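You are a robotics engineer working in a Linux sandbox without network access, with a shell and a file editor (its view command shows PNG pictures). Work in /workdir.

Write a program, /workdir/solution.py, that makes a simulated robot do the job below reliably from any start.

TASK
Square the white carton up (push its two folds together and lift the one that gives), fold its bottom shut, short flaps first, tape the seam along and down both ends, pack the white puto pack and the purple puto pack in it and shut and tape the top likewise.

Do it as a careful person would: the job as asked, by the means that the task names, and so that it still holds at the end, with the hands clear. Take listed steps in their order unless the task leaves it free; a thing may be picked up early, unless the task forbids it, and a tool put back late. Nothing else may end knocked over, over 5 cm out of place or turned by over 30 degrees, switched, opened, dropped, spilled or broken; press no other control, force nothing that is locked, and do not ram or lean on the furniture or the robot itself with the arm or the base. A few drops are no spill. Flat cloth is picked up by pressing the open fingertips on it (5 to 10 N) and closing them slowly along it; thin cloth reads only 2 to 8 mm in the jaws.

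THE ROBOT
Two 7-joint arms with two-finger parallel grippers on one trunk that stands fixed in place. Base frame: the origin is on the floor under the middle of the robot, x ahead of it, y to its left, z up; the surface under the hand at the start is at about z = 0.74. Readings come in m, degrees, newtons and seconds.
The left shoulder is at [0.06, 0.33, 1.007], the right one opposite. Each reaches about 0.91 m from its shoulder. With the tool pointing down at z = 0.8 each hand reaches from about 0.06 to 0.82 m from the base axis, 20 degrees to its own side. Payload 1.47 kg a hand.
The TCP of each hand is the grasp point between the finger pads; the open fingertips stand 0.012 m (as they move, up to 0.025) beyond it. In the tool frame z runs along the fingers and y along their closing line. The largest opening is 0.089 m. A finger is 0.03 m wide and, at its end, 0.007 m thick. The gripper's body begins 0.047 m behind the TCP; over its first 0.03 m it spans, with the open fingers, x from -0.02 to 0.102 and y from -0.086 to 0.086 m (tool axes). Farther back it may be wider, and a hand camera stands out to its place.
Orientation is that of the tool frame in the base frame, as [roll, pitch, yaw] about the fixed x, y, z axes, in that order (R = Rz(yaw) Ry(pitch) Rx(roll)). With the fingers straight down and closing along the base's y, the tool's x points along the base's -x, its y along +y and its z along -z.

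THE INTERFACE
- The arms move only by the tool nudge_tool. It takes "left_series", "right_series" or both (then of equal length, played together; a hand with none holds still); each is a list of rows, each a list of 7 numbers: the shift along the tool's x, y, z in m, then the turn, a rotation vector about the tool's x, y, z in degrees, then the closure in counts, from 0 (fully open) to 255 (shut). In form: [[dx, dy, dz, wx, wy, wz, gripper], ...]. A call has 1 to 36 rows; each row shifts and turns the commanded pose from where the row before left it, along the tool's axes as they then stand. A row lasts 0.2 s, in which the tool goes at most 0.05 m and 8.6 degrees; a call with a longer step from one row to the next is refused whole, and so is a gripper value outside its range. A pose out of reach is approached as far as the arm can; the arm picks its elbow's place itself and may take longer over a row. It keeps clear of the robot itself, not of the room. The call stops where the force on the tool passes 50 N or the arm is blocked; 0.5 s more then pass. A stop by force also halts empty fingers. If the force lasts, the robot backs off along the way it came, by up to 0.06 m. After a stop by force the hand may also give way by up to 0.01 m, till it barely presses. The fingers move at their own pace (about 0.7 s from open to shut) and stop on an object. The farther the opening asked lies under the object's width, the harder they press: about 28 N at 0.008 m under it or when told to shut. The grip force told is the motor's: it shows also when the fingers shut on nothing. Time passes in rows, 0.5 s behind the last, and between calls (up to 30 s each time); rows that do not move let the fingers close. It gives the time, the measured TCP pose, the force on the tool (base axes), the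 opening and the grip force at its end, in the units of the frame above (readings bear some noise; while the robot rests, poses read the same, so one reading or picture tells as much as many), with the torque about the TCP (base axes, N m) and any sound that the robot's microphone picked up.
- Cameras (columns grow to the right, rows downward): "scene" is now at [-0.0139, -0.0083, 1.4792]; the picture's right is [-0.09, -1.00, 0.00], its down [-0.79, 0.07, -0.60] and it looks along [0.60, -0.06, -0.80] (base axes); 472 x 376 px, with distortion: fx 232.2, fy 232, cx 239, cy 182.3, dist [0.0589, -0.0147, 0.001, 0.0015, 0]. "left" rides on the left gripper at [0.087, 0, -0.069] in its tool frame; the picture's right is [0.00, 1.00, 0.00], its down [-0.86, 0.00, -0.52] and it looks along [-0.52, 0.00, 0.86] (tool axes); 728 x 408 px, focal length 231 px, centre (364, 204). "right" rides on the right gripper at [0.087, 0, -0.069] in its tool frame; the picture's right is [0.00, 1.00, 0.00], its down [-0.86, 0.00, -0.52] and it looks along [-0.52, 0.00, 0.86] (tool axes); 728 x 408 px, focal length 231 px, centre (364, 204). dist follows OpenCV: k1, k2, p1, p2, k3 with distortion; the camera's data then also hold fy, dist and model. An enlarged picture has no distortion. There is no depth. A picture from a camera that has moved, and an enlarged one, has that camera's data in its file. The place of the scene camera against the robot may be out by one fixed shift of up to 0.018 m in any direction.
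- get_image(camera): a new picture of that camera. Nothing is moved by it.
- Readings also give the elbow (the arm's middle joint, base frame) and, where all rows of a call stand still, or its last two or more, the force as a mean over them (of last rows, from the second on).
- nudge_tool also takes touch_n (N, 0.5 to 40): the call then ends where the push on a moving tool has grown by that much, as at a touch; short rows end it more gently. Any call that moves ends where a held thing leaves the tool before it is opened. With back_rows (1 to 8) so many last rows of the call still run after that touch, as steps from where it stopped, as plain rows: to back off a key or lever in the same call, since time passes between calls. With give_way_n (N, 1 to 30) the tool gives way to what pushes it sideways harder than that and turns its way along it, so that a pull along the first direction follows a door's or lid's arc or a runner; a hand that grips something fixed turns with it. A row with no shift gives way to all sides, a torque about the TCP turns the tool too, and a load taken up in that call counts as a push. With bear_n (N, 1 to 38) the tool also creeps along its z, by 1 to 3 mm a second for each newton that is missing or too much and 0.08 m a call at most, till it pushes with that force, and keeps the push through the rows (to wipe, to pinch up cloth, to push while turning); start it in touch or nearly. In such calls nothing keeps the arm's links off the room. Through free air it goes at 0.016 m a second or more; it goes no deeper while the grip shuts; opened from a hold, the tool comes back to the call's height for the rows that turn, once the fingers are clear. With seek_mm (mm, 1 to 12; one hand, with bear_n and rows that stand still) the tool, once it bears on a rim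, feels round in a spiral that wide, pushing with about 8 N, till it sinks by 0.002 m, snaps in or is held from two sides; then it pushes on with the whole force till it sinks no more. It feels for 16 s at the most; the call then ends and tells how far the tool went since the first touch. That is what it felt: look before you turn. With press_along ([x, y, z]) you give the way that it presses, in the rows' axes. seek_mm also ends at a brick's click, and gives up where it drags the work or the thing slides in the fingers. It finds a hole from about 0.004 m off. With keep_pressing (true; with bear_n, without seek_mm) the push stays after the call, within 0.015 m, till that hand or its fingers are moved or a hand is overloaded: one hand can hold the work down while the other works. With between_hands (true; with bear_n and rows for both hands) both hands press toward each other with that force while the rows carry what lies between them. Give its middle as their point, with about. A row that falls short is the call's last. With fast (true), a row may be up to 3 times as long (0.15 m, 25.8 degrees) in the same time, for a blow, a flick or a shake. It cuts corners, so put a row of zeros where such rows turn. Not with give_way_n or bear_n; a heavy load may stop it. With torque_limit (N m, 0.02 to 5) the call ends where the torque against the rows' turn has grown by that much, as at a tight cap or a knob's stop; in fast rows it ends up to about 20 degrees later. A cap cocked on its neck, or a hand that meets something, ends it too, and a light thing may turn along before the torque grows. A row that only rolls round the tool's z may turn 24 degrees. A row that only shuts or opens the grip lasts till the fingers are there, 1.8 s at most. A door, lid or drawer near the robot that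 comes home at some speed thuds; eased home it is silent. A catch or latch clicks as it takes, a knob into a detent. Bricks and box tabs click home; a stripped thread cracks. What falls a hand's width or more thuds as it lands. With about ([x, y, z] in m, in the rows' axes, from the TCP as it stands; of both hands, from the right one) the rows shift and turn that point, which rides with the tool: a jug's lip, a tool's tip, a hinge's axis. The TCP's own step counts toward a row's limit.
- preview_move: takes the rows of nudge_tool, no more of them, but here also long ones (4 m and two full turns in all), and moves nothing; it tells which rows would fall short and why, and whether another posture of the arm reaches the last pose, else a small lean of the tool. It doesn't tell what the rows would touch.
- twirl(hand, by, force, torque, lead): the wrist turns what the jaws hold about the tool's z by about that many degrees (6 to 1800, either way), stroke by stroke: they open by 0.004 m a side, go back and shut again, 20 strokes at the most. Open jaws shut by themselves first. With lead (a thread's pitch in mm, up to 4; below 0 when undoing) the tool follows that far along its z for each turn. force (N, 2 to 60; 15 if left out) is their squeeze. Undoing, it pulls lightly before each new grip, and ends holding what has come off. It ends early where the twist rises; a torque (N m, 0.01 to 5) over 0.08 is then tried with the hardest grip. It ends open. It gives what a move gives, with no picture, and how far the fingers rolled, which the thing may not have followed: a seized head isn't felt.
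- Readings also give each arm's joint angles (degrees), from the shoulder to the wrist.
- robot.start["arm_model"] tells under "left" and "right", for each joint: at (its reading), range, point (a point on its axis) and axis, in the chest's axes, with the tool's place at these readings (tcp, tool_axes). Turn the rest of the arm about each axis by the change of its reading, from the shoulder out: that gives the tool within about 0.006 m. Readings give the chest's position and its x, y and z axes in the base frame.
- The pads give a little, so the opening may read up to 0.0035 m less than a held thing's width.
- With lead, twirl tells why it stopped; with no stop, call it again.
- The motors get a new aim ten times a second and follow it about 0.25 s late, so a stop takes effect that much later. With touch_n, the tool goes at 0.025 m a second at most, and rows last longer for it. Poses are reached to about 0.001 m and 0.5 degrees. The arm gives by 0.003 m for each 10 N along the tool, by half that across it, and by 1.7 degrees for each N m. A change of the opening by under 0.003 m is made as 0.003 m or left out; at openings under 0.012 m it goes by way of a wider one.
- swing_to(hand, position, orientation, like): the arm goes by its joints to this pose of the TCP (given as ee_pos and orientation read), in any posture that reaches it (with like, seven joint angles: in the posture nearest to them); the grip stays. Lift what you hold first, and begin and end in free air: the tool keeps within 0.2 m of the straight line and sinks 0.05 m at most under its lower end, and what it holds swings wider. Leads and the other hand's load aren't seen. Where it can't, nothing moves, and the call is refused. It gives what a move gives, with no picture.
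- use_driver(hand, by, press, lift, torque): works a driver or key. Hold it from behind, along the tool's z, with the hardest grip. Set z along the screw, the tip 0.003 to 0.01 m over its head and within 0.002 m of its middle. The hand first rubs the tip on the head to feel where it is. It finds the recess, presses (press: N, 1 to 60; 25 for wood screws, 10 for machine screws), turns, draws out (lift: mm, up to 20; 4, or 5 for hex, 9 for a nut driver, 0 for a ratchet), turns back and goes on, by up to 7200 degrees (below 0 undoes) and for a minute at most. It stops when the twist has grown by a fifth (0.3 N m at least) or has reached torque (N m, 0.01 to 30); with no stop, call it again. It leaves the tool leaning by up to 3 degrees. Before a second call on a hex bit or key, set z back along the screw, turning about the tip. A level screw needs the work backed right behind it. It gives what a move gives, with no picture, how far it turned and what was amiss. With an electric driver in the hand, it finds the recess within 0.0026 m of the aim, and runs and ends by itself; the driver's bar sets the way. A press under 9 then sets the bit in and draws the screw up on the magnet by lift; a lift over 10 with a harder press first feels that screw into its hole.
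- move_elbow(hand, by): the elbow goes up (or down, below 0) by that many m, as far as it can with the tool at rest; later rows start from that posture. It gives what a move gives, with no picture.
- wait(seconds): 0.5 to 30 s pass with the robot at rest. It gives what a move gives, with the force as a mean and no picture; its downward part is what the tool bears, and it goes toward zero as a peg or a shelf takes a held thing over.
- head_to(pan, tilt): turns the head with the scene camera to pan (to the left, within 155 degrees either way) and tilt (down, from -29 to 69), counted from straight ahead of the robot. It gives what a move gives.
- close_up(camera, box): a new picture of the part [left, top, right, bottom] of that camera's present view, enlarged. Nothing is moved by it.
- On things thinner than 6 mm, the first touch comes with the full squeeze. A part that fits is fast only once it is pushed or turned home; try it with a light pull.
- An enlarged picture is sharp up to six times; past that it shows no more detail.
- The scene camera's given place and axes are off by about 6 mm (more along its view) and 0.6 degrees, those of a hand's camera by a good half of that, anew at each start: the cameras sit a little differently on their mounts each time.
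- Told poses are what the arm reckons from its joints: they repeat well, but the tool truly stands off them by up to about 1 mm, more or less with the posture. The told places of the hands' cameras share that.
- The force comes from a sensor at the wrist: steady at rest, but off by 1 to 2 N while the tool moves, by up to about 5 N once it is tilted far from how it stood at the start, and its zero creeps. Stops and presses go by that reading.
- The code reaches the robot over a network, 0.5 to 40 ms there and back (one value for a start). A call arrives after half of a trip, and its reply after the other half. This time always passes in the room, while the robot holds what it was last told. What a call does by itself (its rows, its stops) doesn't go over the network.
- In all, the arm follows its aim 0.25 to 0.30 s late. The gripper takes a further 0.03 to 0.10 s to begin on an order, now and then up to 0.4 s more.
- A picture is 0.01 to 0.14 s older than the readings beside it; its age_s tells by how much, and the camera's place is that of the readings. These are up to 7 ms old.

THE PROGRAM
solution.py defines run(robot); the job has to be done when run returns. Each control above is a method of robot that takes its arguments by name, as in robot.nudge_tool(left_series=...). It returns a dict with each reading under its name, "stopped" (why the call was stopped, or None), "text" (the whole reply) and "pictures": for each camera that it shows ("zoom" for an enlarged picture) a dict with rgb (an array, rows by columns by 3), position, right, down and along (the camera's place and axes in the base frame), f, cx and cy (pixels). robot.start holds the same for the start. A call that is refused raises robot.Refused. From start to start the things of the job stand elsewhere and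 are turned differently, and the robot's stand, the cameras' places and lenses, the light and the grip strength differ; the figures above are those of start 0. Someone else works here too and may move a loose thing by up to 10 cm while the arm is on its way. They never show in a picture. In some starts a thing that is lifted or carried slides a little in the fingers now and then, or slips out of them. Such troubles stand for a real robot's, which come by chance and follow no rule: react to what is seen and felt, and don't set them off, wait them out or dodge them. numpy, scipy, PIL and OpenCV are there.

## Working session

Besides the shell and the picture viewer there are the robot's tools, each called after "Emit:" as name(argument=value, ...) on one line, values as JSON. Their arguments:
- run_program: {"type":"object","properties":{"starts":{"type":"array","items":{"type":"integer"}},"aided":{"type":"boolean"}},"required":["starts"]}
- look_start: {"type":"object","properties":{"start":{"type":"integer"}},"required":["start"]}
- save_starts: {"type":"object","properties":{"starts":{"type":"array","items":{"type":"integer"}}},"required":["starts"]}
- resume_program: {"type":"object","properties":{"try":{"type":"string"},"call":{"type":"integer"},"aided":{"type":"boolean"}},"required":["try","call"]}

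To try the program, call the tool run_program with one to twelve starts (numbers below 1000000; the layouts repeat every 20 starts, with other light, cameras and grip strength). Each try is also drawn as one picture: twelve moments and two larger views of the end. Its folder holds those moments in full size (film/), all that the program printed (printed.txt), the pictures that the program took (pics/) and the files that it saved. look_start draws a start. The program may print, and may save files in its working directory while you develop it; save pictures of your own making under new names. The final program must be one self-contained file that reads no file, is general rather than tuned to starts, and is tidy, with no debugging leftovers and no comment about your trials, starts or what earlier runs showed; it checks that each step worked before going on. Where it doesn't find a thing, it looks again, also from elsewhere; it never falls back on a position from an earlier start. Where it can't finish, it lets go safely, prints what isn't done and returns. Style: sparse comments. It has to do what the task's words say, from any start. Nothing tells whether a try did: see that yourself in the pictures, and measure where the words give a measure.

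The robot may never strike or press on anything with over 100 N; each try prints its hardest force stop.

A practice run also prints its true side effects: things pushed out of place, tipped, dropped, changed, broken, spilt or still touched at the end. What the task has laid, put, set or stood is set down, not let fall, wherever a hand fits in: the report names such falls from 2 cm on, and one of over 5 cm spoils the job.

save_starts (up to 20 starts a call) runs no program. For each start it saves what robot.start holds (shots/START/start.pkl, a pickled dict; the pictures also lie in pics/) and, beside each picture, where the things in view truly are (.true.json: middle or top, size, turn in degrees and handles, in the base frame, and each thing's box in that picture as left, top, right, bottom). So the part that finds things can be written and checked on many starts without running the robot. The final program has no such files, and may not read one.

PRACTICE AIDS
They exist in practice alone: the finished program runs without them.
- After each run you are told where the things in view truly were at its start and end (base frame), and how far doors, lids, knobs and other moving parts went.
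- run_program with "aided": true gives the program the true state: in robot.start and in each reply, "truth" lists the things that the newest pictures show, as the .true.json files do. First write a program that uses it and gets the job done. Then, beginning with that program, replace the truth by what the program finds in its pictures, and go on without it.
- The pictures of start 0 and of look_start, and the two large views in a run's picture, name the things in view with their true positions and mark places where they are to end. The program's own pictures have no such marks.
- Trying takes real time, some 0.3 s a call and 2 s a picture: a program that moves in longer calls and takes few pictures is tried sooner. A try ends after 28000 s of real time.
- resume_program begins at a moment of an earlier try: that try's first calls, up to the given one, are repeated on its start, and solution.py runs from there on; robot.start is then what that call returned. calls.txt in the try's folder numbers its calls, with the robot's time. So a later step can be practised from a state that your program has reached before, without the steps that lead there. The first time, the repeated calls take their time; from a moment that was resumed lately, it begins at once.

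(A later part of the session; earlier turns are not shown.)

View /workdir/dev/m.png

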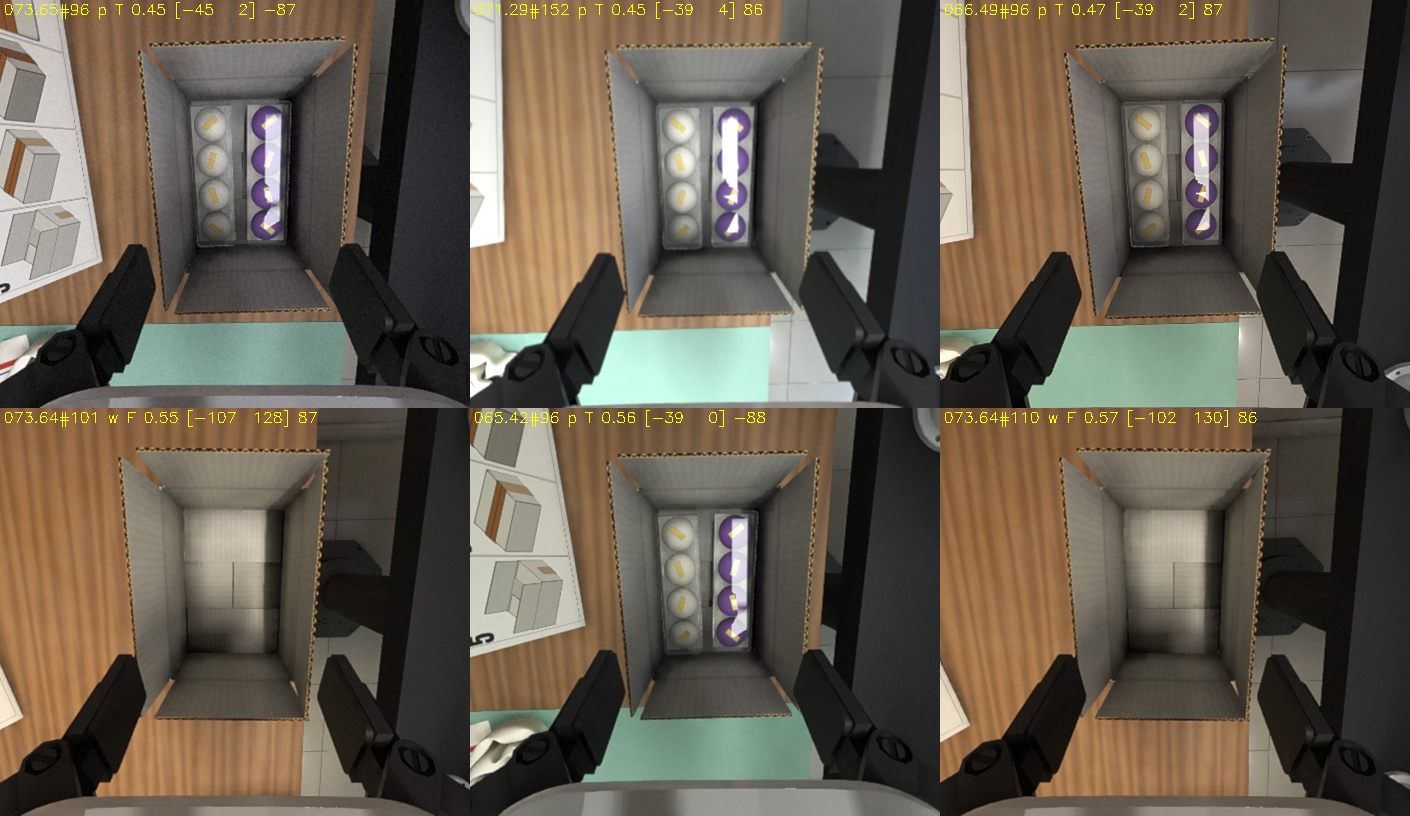

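```bash
cd /workdir; wc -l dev/src/*.py
```

```text
  326 dev/src/a_motion.py
  229 dev/src/b_eyes.py
  164 dev/src/b_see.py
   74 dev/src/b_truth.py
  724 dev/src/c_job.py
   81 dev/src/d_log.py
 1598 total
```

```bash
cd /workdir; cat dev/src/a_motion.py
```

```text
import itertools
import re

import cv2
import numpy as np
from scipy import ndimage
from scipy.spatial.transform import Rotation

X, Y, Z = np.eye(3)
HANDS = ("left", "right")
SIDE = {"left": 1, "right": -1}
TABLE = 0.74
OPENING = 0.0887
ELBOW_BOUND = -0.54           # the right elbow stays left of this, off the wall
TIP = 0.0245                  # shut fingertips beyond the TCP
CAMERA = np.array([0.09, 0, -0.08])


class Trouble(Exception):
    """A step did not come out as it should."""


class OutOfReach(Trouble):
    """No posture of the arm suits a move, so that it wasn't begun."""


def vec(*a):
    return np.array(a, float)


def unit(a):
    return a / np.linalg.norm(a)


def cos(deg):
    return np.cos(np.radians(deg))


def sin(deg):
    return np.sin(np.radians(deg))


def turn(axis, deg):
    return Rotation.from_rotvec(unit(axis) * np.radians(deg)).as_matrix()


def heading(deg):
    return vec(cos(deg), sin(deg), 0)


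def wrap(deg, period=360):
    return (deg + period / 2) % period - period / 2


def frame(z, x):
    z = unit(z)
    x = unit(x - z * (x @ z))
    return np.column_stack([x, np.cross(z, x), z])


def rotvec(R):
    return Rotation.from_matrix(R).as_rotvec()


def closure(gap):
    return int(round(255 * (1 - gap / OPENING)))


class Arm:
    """Kinematics of one arm, to choose postures that last through a move."""

    def __init__(self, model, chest):
        self.zero = np.radians(model["at"])
        self.limits = np.radians(model["range"])
        self.points = np.array(model["point"]) + chest
        self.axes = np.array([unit(np.array(a, float)) for a in model["axis"]])
        self.tcp = np.array(model["tcp"]) + chest
        self.tool = np.array(model["tool_axes"]).T

    def chain(self, q):
        turns = Rotation.from_rotvec(self.axes * (q - self.zero)[:, None]).as_matrix()
        R, t, points, axes = np.eye(3), np.zeros(3), [], []
        for r, point, axis in zip(turns, self.points, self.axes):
            points.append(R @ point + t)
            axes.append(R @ axis)
            t, R = t + R @ (point - r @ point), R @ r
        return R @ self.tcp + t, R @ self.tool, np.array(points), np.array(axes)

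    def step(self, q, p, R, elbow=Z):
        at, tool, points, axes = self.chain(q)
        J = np.vstack([np.cross(axes, at - points).T, 0.3 * axes.T])
        miss = np.r_[p - at, 0.3 * rotvec(R @ tool.T)]
        size = np.linalg.norm(miss)
        dq = J.T @ np.linalg.solve(J @ J.T + 1e-4 * np.eye(6), miss * min(1, 0.1 / (size + 1e-9)))
        idle = np.linalg.svd(J)[2][-1]
        rise = idle[:3] @ np.cross(axes[:3], points[3] - points[:3]) @ elbow
        return dq, size, idle * np.clip(3 * rise, -0.1, 0.1)

    def solve(self, q, p, R, elbow):
        """A posture near q for the pose, with the elbow drawn that way."""
        for i in range(50):
            dq, miss, drift = self.step(q, p, R, elbow)
            q = np.clip(q + dq + drift * (i < 42), *self.limits.T)
        return q if miss < 0.002 else None

    def room(self, q):
        """Degrees to the nearest joint limit; less with a straight wrist or the elbow near wall or mast."""
        limit = np.degrees(np.minimum(q - self.limits[:, 0], self.limits[:, 1] - q)).min()
        x, y, _ = self.chain(q)[2][3]
        return min(limit, 8 + abs(np.degrees(q[5])), 500 * (y - ELBOW_BOUND), 500 * (np.hypot(x + 0.08, y) - 0.1))

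    def sweep(self, q0, q1):
        """How far to the right the hand or the elbow gets in a swing between two postures."""
        chains = [self.chain(q) for q in np.linspace(q0, q1, 12)[1:-1]]
        return min(y for p, R, joints, _ in chains for _, y, _ in (p + 0.02 * R[:, 2], p + R @ CAMERA, joints[3])) - 0.03

    def follow(self, q, poses):
        """The posture after these poses, and the least room on the way."""
        p0, R0 = self.chain(q)[:2]
        margin = 90.0
        for p, R, *_ in poses:
            w = rotvec(R @ R0.T)
            n = 1 + int(max(np.linalg.norm(p - p0) / 0.04, np.linalg.norm(w) / 0.15))
            for s in np.arange(1, n + 1) / n:
                for _ in range(3):
                    dq, miss, _ = self.step(q, p0 + s * (p - p0), Rotation.from_rotvec(s * w).as_matrix() @ R0)
                    q = q + dq
                margin = min(margin, self.room(q) if miss < 0.003 else -90)
            if margin < 0:
                break
            p0, R0 = p, R
        return q, margin


class Hands:
    """Moves the tools through poses (position, axes[, closure]) of the base frame."""

    def __init__(self, robot):
        self.robot, self.now = robot, robot.start
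        chest = vec(*robot.start["chest position"])
        self.arms = {h: Arm(robot.start["arm_model"][h], chest) for h in HANDS}
        self.aim = {h: self.pose(h) for h in HANDS}
        self.grip = {h: max(0, closure(self.gap(h))) for h in HANDS}
        self.zero = {h: vec(*self.now[h + "_wrist_force"]) for h in HANDS}
        self.load = dict.fromkeys(HANDS)
        self.wall = -0.6

    def pose(self, h):
        R = Rotation.from_euler("xyz", self.now[h + "_orientation"], degrees=True).as_matrix()
        return vec(*self.now[h + "_ee_pos"]), R

    def force(self, h):
        return vec(*self.now[h + "_wrist_force"]) - self.zero[h]

    def tare(self, *hands):
        for h in hands:
            self.zero[h] = vec(*self.now[h + "_wrist_force"])

    def heard(self, sound):
        return any(line.startswith("heard") and sound in line for line in self.now["text"].splitlines())

    def gap(self, h):
        return self.now[h + "_finger_gap"]

    def joints(self, h):
        return np.radians(self.now[h + "_joint angles"])

    def wait(self, seconds):
        self.now = self.robot.wait(seconds=seconds)

    def rows(self, paths, step, twist):
        rows, stages, at = {h: [] for h in paths}, [], dict(self.aim)
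        for number, stage in enumerate(zip(*paths.values())):
            legs, n = {}, 1
            for h, (p, R, *grip) in zip(paths, stage):
                self.grip[h] = grip[0] if grip else self.grip[h]
                p0, R0 = at[h]
                legs[h], at[h] = (R0, p - p0, rotvec(R0.T @ R)), (p, R)
                n = max(n, np.linalg.norm(p - p0) / step, np.degrees(np.linalg.norm(legs[h][2])) / twist)
            n = int(np.ceil(n - 1e-6))
            stages += [number] * n
            for h, (R0, shift, w) in legs.items():
                for i in range(n):
                    R = R0 @ Rotation.from_rotvec(w * i / n).as_matrix()
                    rows[h].append([*(R.T @ shift / n).tolist(), *np.degrees(w / n).tolist(), self.grip[h]])
        return rows, stages, at

    def move(self, paths, step=0.03, twist=7.0, touch=None):
        """Plays the hands' paths together. Returns whether a touch of that force ended them."""
        if "right" in paths:
            self.mind_wall(paths["right"])
        rows, stages, end = self.rows(paths, step, twist)
        began = {h: (self.aim[h][0], np.linalg.norm(self.force(h))) for h in paths}
        size = int(np.ceil(len(stages) / np.ceil(len(stages) / 36)))
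        for i in range(0, len(stages), size):
            series = {h + "_series": r[i:i + size] for h, r in rows.items()}
            self.now = self.robot.nudge_tool(**series, **({"touch_n": touch} if touch else {}))
            stopped, short = self.now["stopped"], "out of reach" in self.now["text"]
            if stopped or short:
                break
        self.aim = {**end, **{h: self.pose(h) for h in paths if stopped or short}}
        if stopped and touch and "as much as was asked" in stopped:
            return True
        lost = re.search(r"row (\d+) \((\w+) hand\): the held thing left", stopped or "")
        if lost and not self.load[lost[2]]:
            # Fingers that merely bear on the carton count as holding it.
            h, stage = lost[2], stages[min(i + int(lost[1]), len(stages)) - 1]
            if h not in paths:
                aim, self.aim[h] = self.aim[h], self.pose(h)
                self.go(h, aim)
            return self.move({h: path[stage:] for h, path in paths.items()}, step, twist, touch)
        if stopped or short:
            raise Trouble(stopped or "an arm fell short of its aim")
        for h, (start, load) in began.items():
            if max(load, np.linalg.norm(self.force(h))) < 3:
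                self.trim(h, end[h][0] - start)
        return False

    def mind_wall(self, path):
        arm, q = self.arms["right"], self.joints("right")
        before, after = (arm.chain(posture)[2][3:5, 1].min() for posture in (q, arm.follow(q, path)[0]))
        if after < min(self.wall + 0.07, ELBOW_BOUND, before - 0.01):
            raise Trouble("the right arm would meet the wall")

    def trim(self, h, way):
        """Rows are relative, so a miss after a long free move shows how the aim is really turned."""
        (p, R), at = self.aim[h], self.pose(h)[0]
        if np.linalg.norm(way) > 0.06 and np.linalg.norm(at - p) > 0.0012:
            self.aim[h] = at, Rotation.from_rotvec(np.cross(way, at - p) / (way @ way + 0.02)).as_matrix() @ R

    def go(self, h, *path, **how):
        return self.move({h: path}, **how)

    def shift(self, shifts, **how):
        return self.move({h: [(self.aim[h][0] + d, self.aim[h][1])] for h, d in shifts.items()}, **how)

    def bear(self, h, way, force, give):
        """Presses on until the tool pushes that way with the force; it gives by about so many mm per N."""
        for _ in range(10):
            lack = force + self.force(h) @ way
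            if lack < 1.5:
                return
            self.shift({h: way * min(lack * give / 1000, 0.004)}, step=0.003)
        raise Trouble(f"the {h} hand finds nothing to bear on")

    def close(self, h, grip):
        self.go(h, (*self.aim[h], grip))

    def swing(self, h, p, R, q, halve=True):
        """Changes to the posture by the joints: further left if the wall is near, in halves if need be."""
        arm, start = self.arms[h], self.aim[h][0]
        lack = self.wall + 0.03 - arm.sweep(self.joints(h), q)
        if lack > 0 and max(p[1], start[1]) < -0.3:
            aside = (lack + 0.02) * Y
            self.shift({h: aside})
            self.swing(h, p + aside, R, arm.follow(q, [(p + aside, R)])[0], halve)
            return self.go(h, (p, R))
        angles = Rotation.from_matrix(R).as_euler("xyz", degrees=True)
        try:
            self.now = self.robot.swing_to(hand=h, position=p.tolist(), orientation=angles.tolist(),
                                           like=np.degrees(q).tolist())
        except self.robot.Refused as why:
            halfway = (self.joints(h) + q) / 2
            at, axes = arm.chain(halfway)[:2]
            if not halve or np.linalg.norm(at - (start + p) / 2) > 0.25:
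                raise Trouble(f"the {h} arm can't swing there: {why}")
            self.swing(h, vec(*at[:2], max(at[2], min(p[2], start[2]))), axes, halfway, False)
            return self.swing(h, p, R, q, False)
        if self.now["stopped"] or np.linalg.norm(self.pose(h)[0] - p) > 0.01:
            self.aim[h] = self.pose(h)
            raise Trouble(self.now["stopped"] or f"the {h} arm's swing fell short")
        self.aim[h] = (p, R)
        rise = arm.chain(q)[2][3, 2] - self.now[h + "_elbow"][2]
        if abs(rise) > 0.025:
            self.now = self.robot.move_elbow(hand=h, by=rise)

    def adopt(self, h, posture, *poses, elbow=np.zeros(3)):
        """Swings to the last pose so that going back through them leads to that posture at the first."""
        q = self.arms[h].solve(np.radians(posture), *poses[0][:2], elbow)
        if q is None:
            raise OutOfReach(f"out of the {h} arm's reach")
        self.swing(h, *poses[-1][:2], self.arms[h].follow(q, poses)[0])

    def posture(self, h, path):
        """A posture at the path's start, elbow high, from which the arm can follow all of it."""
        arm, best = self.arms[h], (0, None)
        for aside, roll in itertools.product((0, 20, -20, 40, -40), (0, -110, 110)):
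            q = arm.solve(np.radians([0, 0, 0, 110, 0, 70, roll]), *path[0][:2], cos(aside) * Z + sin(aside) * Y)
            margin = -90 if q is None else arm.follow(q, path)[1]
            if margin > best[0] + 2:
                best = (margin, q)
            if best[0] > 18:
                break
        if best[1] is None:
            raise OutOfReach(f"out of the {h} arm's reach")
        return best

    def easiest(self, h, paths):
        """The number of the first path that the arm follows with ease, or else of the best."""
        margins = []
        for path in paths:
            try:
                margins.append(self.posture(h, path)[0])
            except OutOfReach:
                margins.append(0)
            if margins[-1] > 10:
                break
        return int(np.argmax(margins))

    def travel(self, paths):
        """Goes through free air to the start of each path: straight if the posture stays good."""
        straight = {}
        for h, path in paths.items():
            arm, (margin, q) = self.arms[h], self.posture(h, path)
            reached, room = arm.follow(self.joints(h), path[:1])
            room = min(room, arm.follow(reached, path)[1])
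            drop = arm.chain(q)[2][3, 2] - arm.chain(reached)[2][3, 2]
            half_turn = np.linalg.norm(rotvec(path[0][1] @ self.aim[h][1].T)) > 2.9
            if room < min(15, margin - 3) or drop > 0.02 or half_turn:
                self.swing(h, *path[0][:2], q)
            p, R, *grip = path[0]
            if not (np.allclose(p, self.aim[h][0]) and np.allclose(R, self.aim[h][1]) and grip in ([], [self.grip[h]])):
                straight[h] = path[:1]
        if straight:
            self.move(straight, step=0.04, twist=8.0)
        self.tare(*paths)
```

```bash
cd /workdir; cat dev/src/b_see.py
```

```text
# ---- pictures

WOOD = vec(0.25, 0.24)                    # hues as (ln R/G, ln G/B)
HUES = np.array([(0.03, 0.06), (0.75, 0.09), (0.75, 0.09), (0.41, 0.62), (0.32, -0.5)])
CARD, HUB, RED, AMBER, PURPLE, YELLOW, LIGHT, RED_GREEN, GREEN_BLUE, OTHER = range(10)


class View:
    """A camera's picture as maps: how much each pixel is of each hue, and how light."""

    def __init__(self, picture, shift=0, cast=(0, 0)):
        self.origin = vec(*picture["position"]) + shift
        self.axes = np.array([picture["right"], picture["down"], picture["along"]], float)
        self.lens = picture["f"], picture.get("fy", picture["f"]), picture["cx"], picture["cy"]
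        self.distortion = picture.get("dist", (0, 0))[:2]
        log = np.log(cv2.GaussianBlur(np.float32(picture["rgb"]), (0, 0), 0.8) + 6)
        a, b = (log[..., i] - log[..., i + 1] - np.float32(WOOD[i] + cast[i]) for i in (0, 1))
        lit = np.clip(2 * (log.max(2) - 3), 0, 1)
        self.maps = [np.float32(lit * np.clip(np.minimum(a * u + b * v, 1) - abs(a * v - b * u), 0, 1))
                     for u, v in (HUES - WOOD) / ((HUES - WOOD) ** 2).sum(1, keepdims=True)]
        self.maps += [lit * np.maximum(b + 0.2 - 1.5 * abs(a + 0.17), 0), log[..., 1], a, b]
        self.reddish = a - b > 0.2

    def read(self, layer, points, shifts=np.zeros((1, 3))):
        """The map at the points (columns) under each shift (rows); NaN outside the picture."""
        x, y, z = np.float32(self.axes @ shifts.T)[:, :, None] + np.float32(self.axes @ (points - self.origin).T)[:, None]
        z = np.maximum(z, 0.01)
        x, y = x / z, y / z
        (fx, fy, cx, cy), (k1, k2) = self.lens, self.distortion
        r2 = np.minimum(x * x + y * y, 3)
        bulge = 1 + k1 * r2 + k2 * r2 * r2
        return cv2.remap(self.maps[layer], np.float32(cx + fx * bulge * x), np.float32(cy + fy * bulge * y),
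                         cv2.INTER_LINEAR, borderValue=np.nan)

    def contrast(self, line):
        """How clearly an edge or a streak shows along a straight line of points."""
        away = line[0] - self.origin
        across = unit(np.cross(line[-1] - line[0], away)) * max(0.003, 1.2 * np.linalg.norm(away) / self.lens[0])
        light = self.read(LIGHT, line, np.outer((1, -1, 0), across))
        return abs(np.nan_to_num(np.tanh(6 * (light - np.roll(light, 1, 0)))).mean(1)).max()

    def rays(self, pixels):
        return np.c_[(pixels - self.lens[2:]) / self.lens[:2], np.ones(len(pixels))] @ self.axes

    def red_patch(self):
        """The point of the table under something broad and red; None if there is nothing like it."""
        pixels = np.argwhere(ndimage.binary_opening(self.maps[RED] > 0.1, np.ones((7, 7))))[:, ::-1]
        if len(pixels) < 300:
            return None
        ray = np.median(self.rays(pixels), 0)
        return self.origin + ray * (TABLE + 0.05 - self.origin[2]) / ray[2] - 0.05 * Z

    def hub(self, normal):
        """The middle of the gun's red hub if it faces that way, and by how much it is then out of round."""
        outlines = cv2.findContours(np.uint8(self.reddish), cv2.RETR_EXTERNAL, cv2.CHAIN_APPROX_NONE)[0]
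        rim = max(outlines, key=lambda o: cv2.contourArea(o) ** 2 / len(o) ** 2, default=np.zeros((0, 1, 2)))[:, 0]
        rim = rim[rim[:, 1] > 1]
        if len(rim) < 150:
            return None, np.inf
        rays, plane = self.rays(rim), frame(normal, self.axes[0])
        flat = (rays / -(rays @ normal)[:, None]) @ plane[:, :2]
        middle = np.linalg.lstsq(np.c_[2 * flat, np.ones(len(flat))], (flat ** 2).sum(1), rcond=None)[0][:2]
        radii = np.linalg.norm(flat - middle, axis=1)
        return self.origin + 0.038 / radii.mean() * plane @ vec(*middle, -1), radii.std() / radii.mean()


class Prism:
    """A convex outline (anticlockwise) drawn out from low to high, as a part of a thing's shape."""

    def __init__(self, hue, outline, low, high, axes=np.eye(3), origin=np.zeros(3)):
        foot, top = (origin + np.c_[outline, np.full(len(outline), z)] @ axes.T for z in (low, high))
        sides = np.cross(np.roll(foot, -1, 0) - foot, axes[:, 2])
        self.hue = hue
        self.normals = np.vstack([sides / np.linalg.norm(sides, axis=1, keepdims=True), -axes[:, 2], axes[:, 2]])
        self.bounds = (self.normals * np.vstack([foot, foot[0], top[0]])).sum(1)
        self.edges = np.vstack([foot, top, foot]), np.vstack([np.roll(foot, -1, 0), np.roll(top, -1, 0), top])

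    def cast(self, eye, rays):
        """How far along each ray it is met, and its normal there."""
        facing = rays @ self.normals.T + 1e-12
        reach = (self.bounds - self.normals @ eye) / facing
        entry = np.where(facing < 0, reach, 0)
        met = entry.max(1) < np.where(facing > 0, reach, np.inf).min(1)
        return np.where(met, entry.max(1), np.inf), self.normals[entry.argmax(1)]


def oblong(x0, x1, y0, y1):
    return np.array([(x0, y0), (x1, y0), (x1, y1), (x0, y1)])


def disc(x, y, radius, corners=16):
    return vec(x, y) + radius * np.array([heading(360 * i / corners)[:2] for i in range(corners)])


class Probes:
    """Pairs of points astride the edges of a shape as a camera sees it, with the hues that they should show."""

    def __init__(self, shape, eye, astride, spacing):
        starts, ends = (np.vstack([part.edges[i] for part in shape]) for i in (0, 1))
        counts = np.int32(np.cumsum(np.linalg.norm(ends - starts, axis=1)) / spacing)
        counts = np.diff(np.r_[0, counts])
        edge = np.repeat(np.arange(len(counts)), counts)
        points = starts[edge] + np.concatenate([(np.arange(n) + 0.5) / max(n, 1) for n in counts])[:, None] * (ends - starts)[edge]
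        across = np.cross((ends - starts)[edge], points - eye)
        across *= astride / np.linalg.norm(across, axis=1, keepdims=True)
        one = np.vstack([points + across, points - across])
        other = np.roll(one, len(points), 0)
        depths, normals = map(np.array, zip(*(part.cast(eye, one - eye) for part in shape)))
        first, depth = depths.argmin(0), depths.min(0)
        hue = np.where(depth < np.inf, np.array([part.hue for part in shape])[first], OTHER)
        normal = normals[first, np.arange(len(one))]
        border = hue != np.roll(hue, len(points))
        crease = ((normal * np.roll(normal, len(points), 0)).sum(1) < 0.9) | (np.roll(depth, len(points)) > depth + 0.04)
        self.borders = [(h, one[border & (hue == h)], other[border & (hue == h)]) for h in set(hue[border]) - {OTHER}]
        self.fills = [(h, one[~border & (hue == h)][::4]) for h in set(hue[~border]) - {OTHER}]
        marked = ((border | crease) & (hue != OTHER)).reshape(2, -1).any(0)
        self.marks = (points + across)[marked], (points - across)[marked]
        self.runs = np.flatnonzero(np.diff(edge[marked], prepend=-1))

    def score(self, view, R, shifts, shading):
        """How well the picture shows them when turned by R and shifted; shading is the weight of light against hue."""
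        read = lambda layer, points: view.read(layer, points @ R.T, shifts)
        if not self.borders:
            return 0.0
        fit = np.prod([np.maximum(np.nan_to_num(np.tanh(1.5 * (read(h, inner) - read(h, outer)))).mean(1), 0) + 0.01
                       for h, inner, outer in self.borders], 0) ** (1 / len(self.borders))
        if shading:
            steps = np.nan_to_num(np.tanh(5 * (read(LIGHT, self.marks[0]) - read(LIGHT, self.marks[1]))))
            fit = (1 - shading) * fit + shading * abs(np.add.reduceat(steps, self.runs, 1)).sum(1) / steps.shape[1]
        if self.fills:
            filled = np.nan_to_num(np.hstack([read(h, points) for h, points in self.fills]), nan=0.7).mean(1)
            fit = fit * filled ** min(1, 2 - 2 * shading)
        return fit


def match(shape, views, at, yaw, reach, swivel, stance=np.eye(3), shading=0.0):
    """The best (score, place, yaw) of a shape that slides and swivels around the given ones."""
    ticks = np.linspace(-reach, reach, 2 * int(np.clip(reach / 0.01, 4, 15)) + 1)
    pitch = ticks[1] - ticks[0]
    shifts = at + np.array([(x, y, 0) for x in ticks for y in ticks])
    yaws = yaw + np.linspace(-swivel, swivel, 2 * int(np.clip(swivel / 6, 3, 30)) + 1)
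    scores = np.zeros((len(yaws), len(shifts)))
    for view in views:
        astride = max(0.9 * pitch, 1.5 * np.linalg.norm(view.origin - at) / view.lens[0])
        for i, angle in enumerate(yaws):
            R = turn(Z, angle) @ stance
            if i == 0 or swivel > 10:
                middle = R if swivel > 10 else turn(Z, yaw) @ stance
                probes = Probes(shape, middle.T @ (view.origin - at), astride, 3 * astride)
            scores[i] += probes.score(view, R, shifts, shading) / len(views)
    weights = np.maximum(scores - 0.9 * scores.max(), 0) ** 2
    i, j = np.unravel_index(scores.argmax(), scores.shape)
    weights *= (abs(np.arange(len(yaws)) - i) < 3)[:, None] & (np.linalg.norm(shifts - shifts[j], axis=1) < 2.5 * pitch)
    weights[i, j] += 1e-9
    return scores[i, j], weights.sum(0) @ shifts / weights.sum(), weights.sum(1) @ yaws / weights.sum()


def refine(shape, view, at, yaw, stance=np.eye(3), stages=((0.028, 9, 0.1), (0.01, 4, 0.3), (0.004, 1.5, 0.5))):
    fit = 0, at, yaw
    for reach, swivel, shading in stages:
        fit = match(shape, [view], *fit[1:], reach, swivel, stance, shading)
    return fit
```

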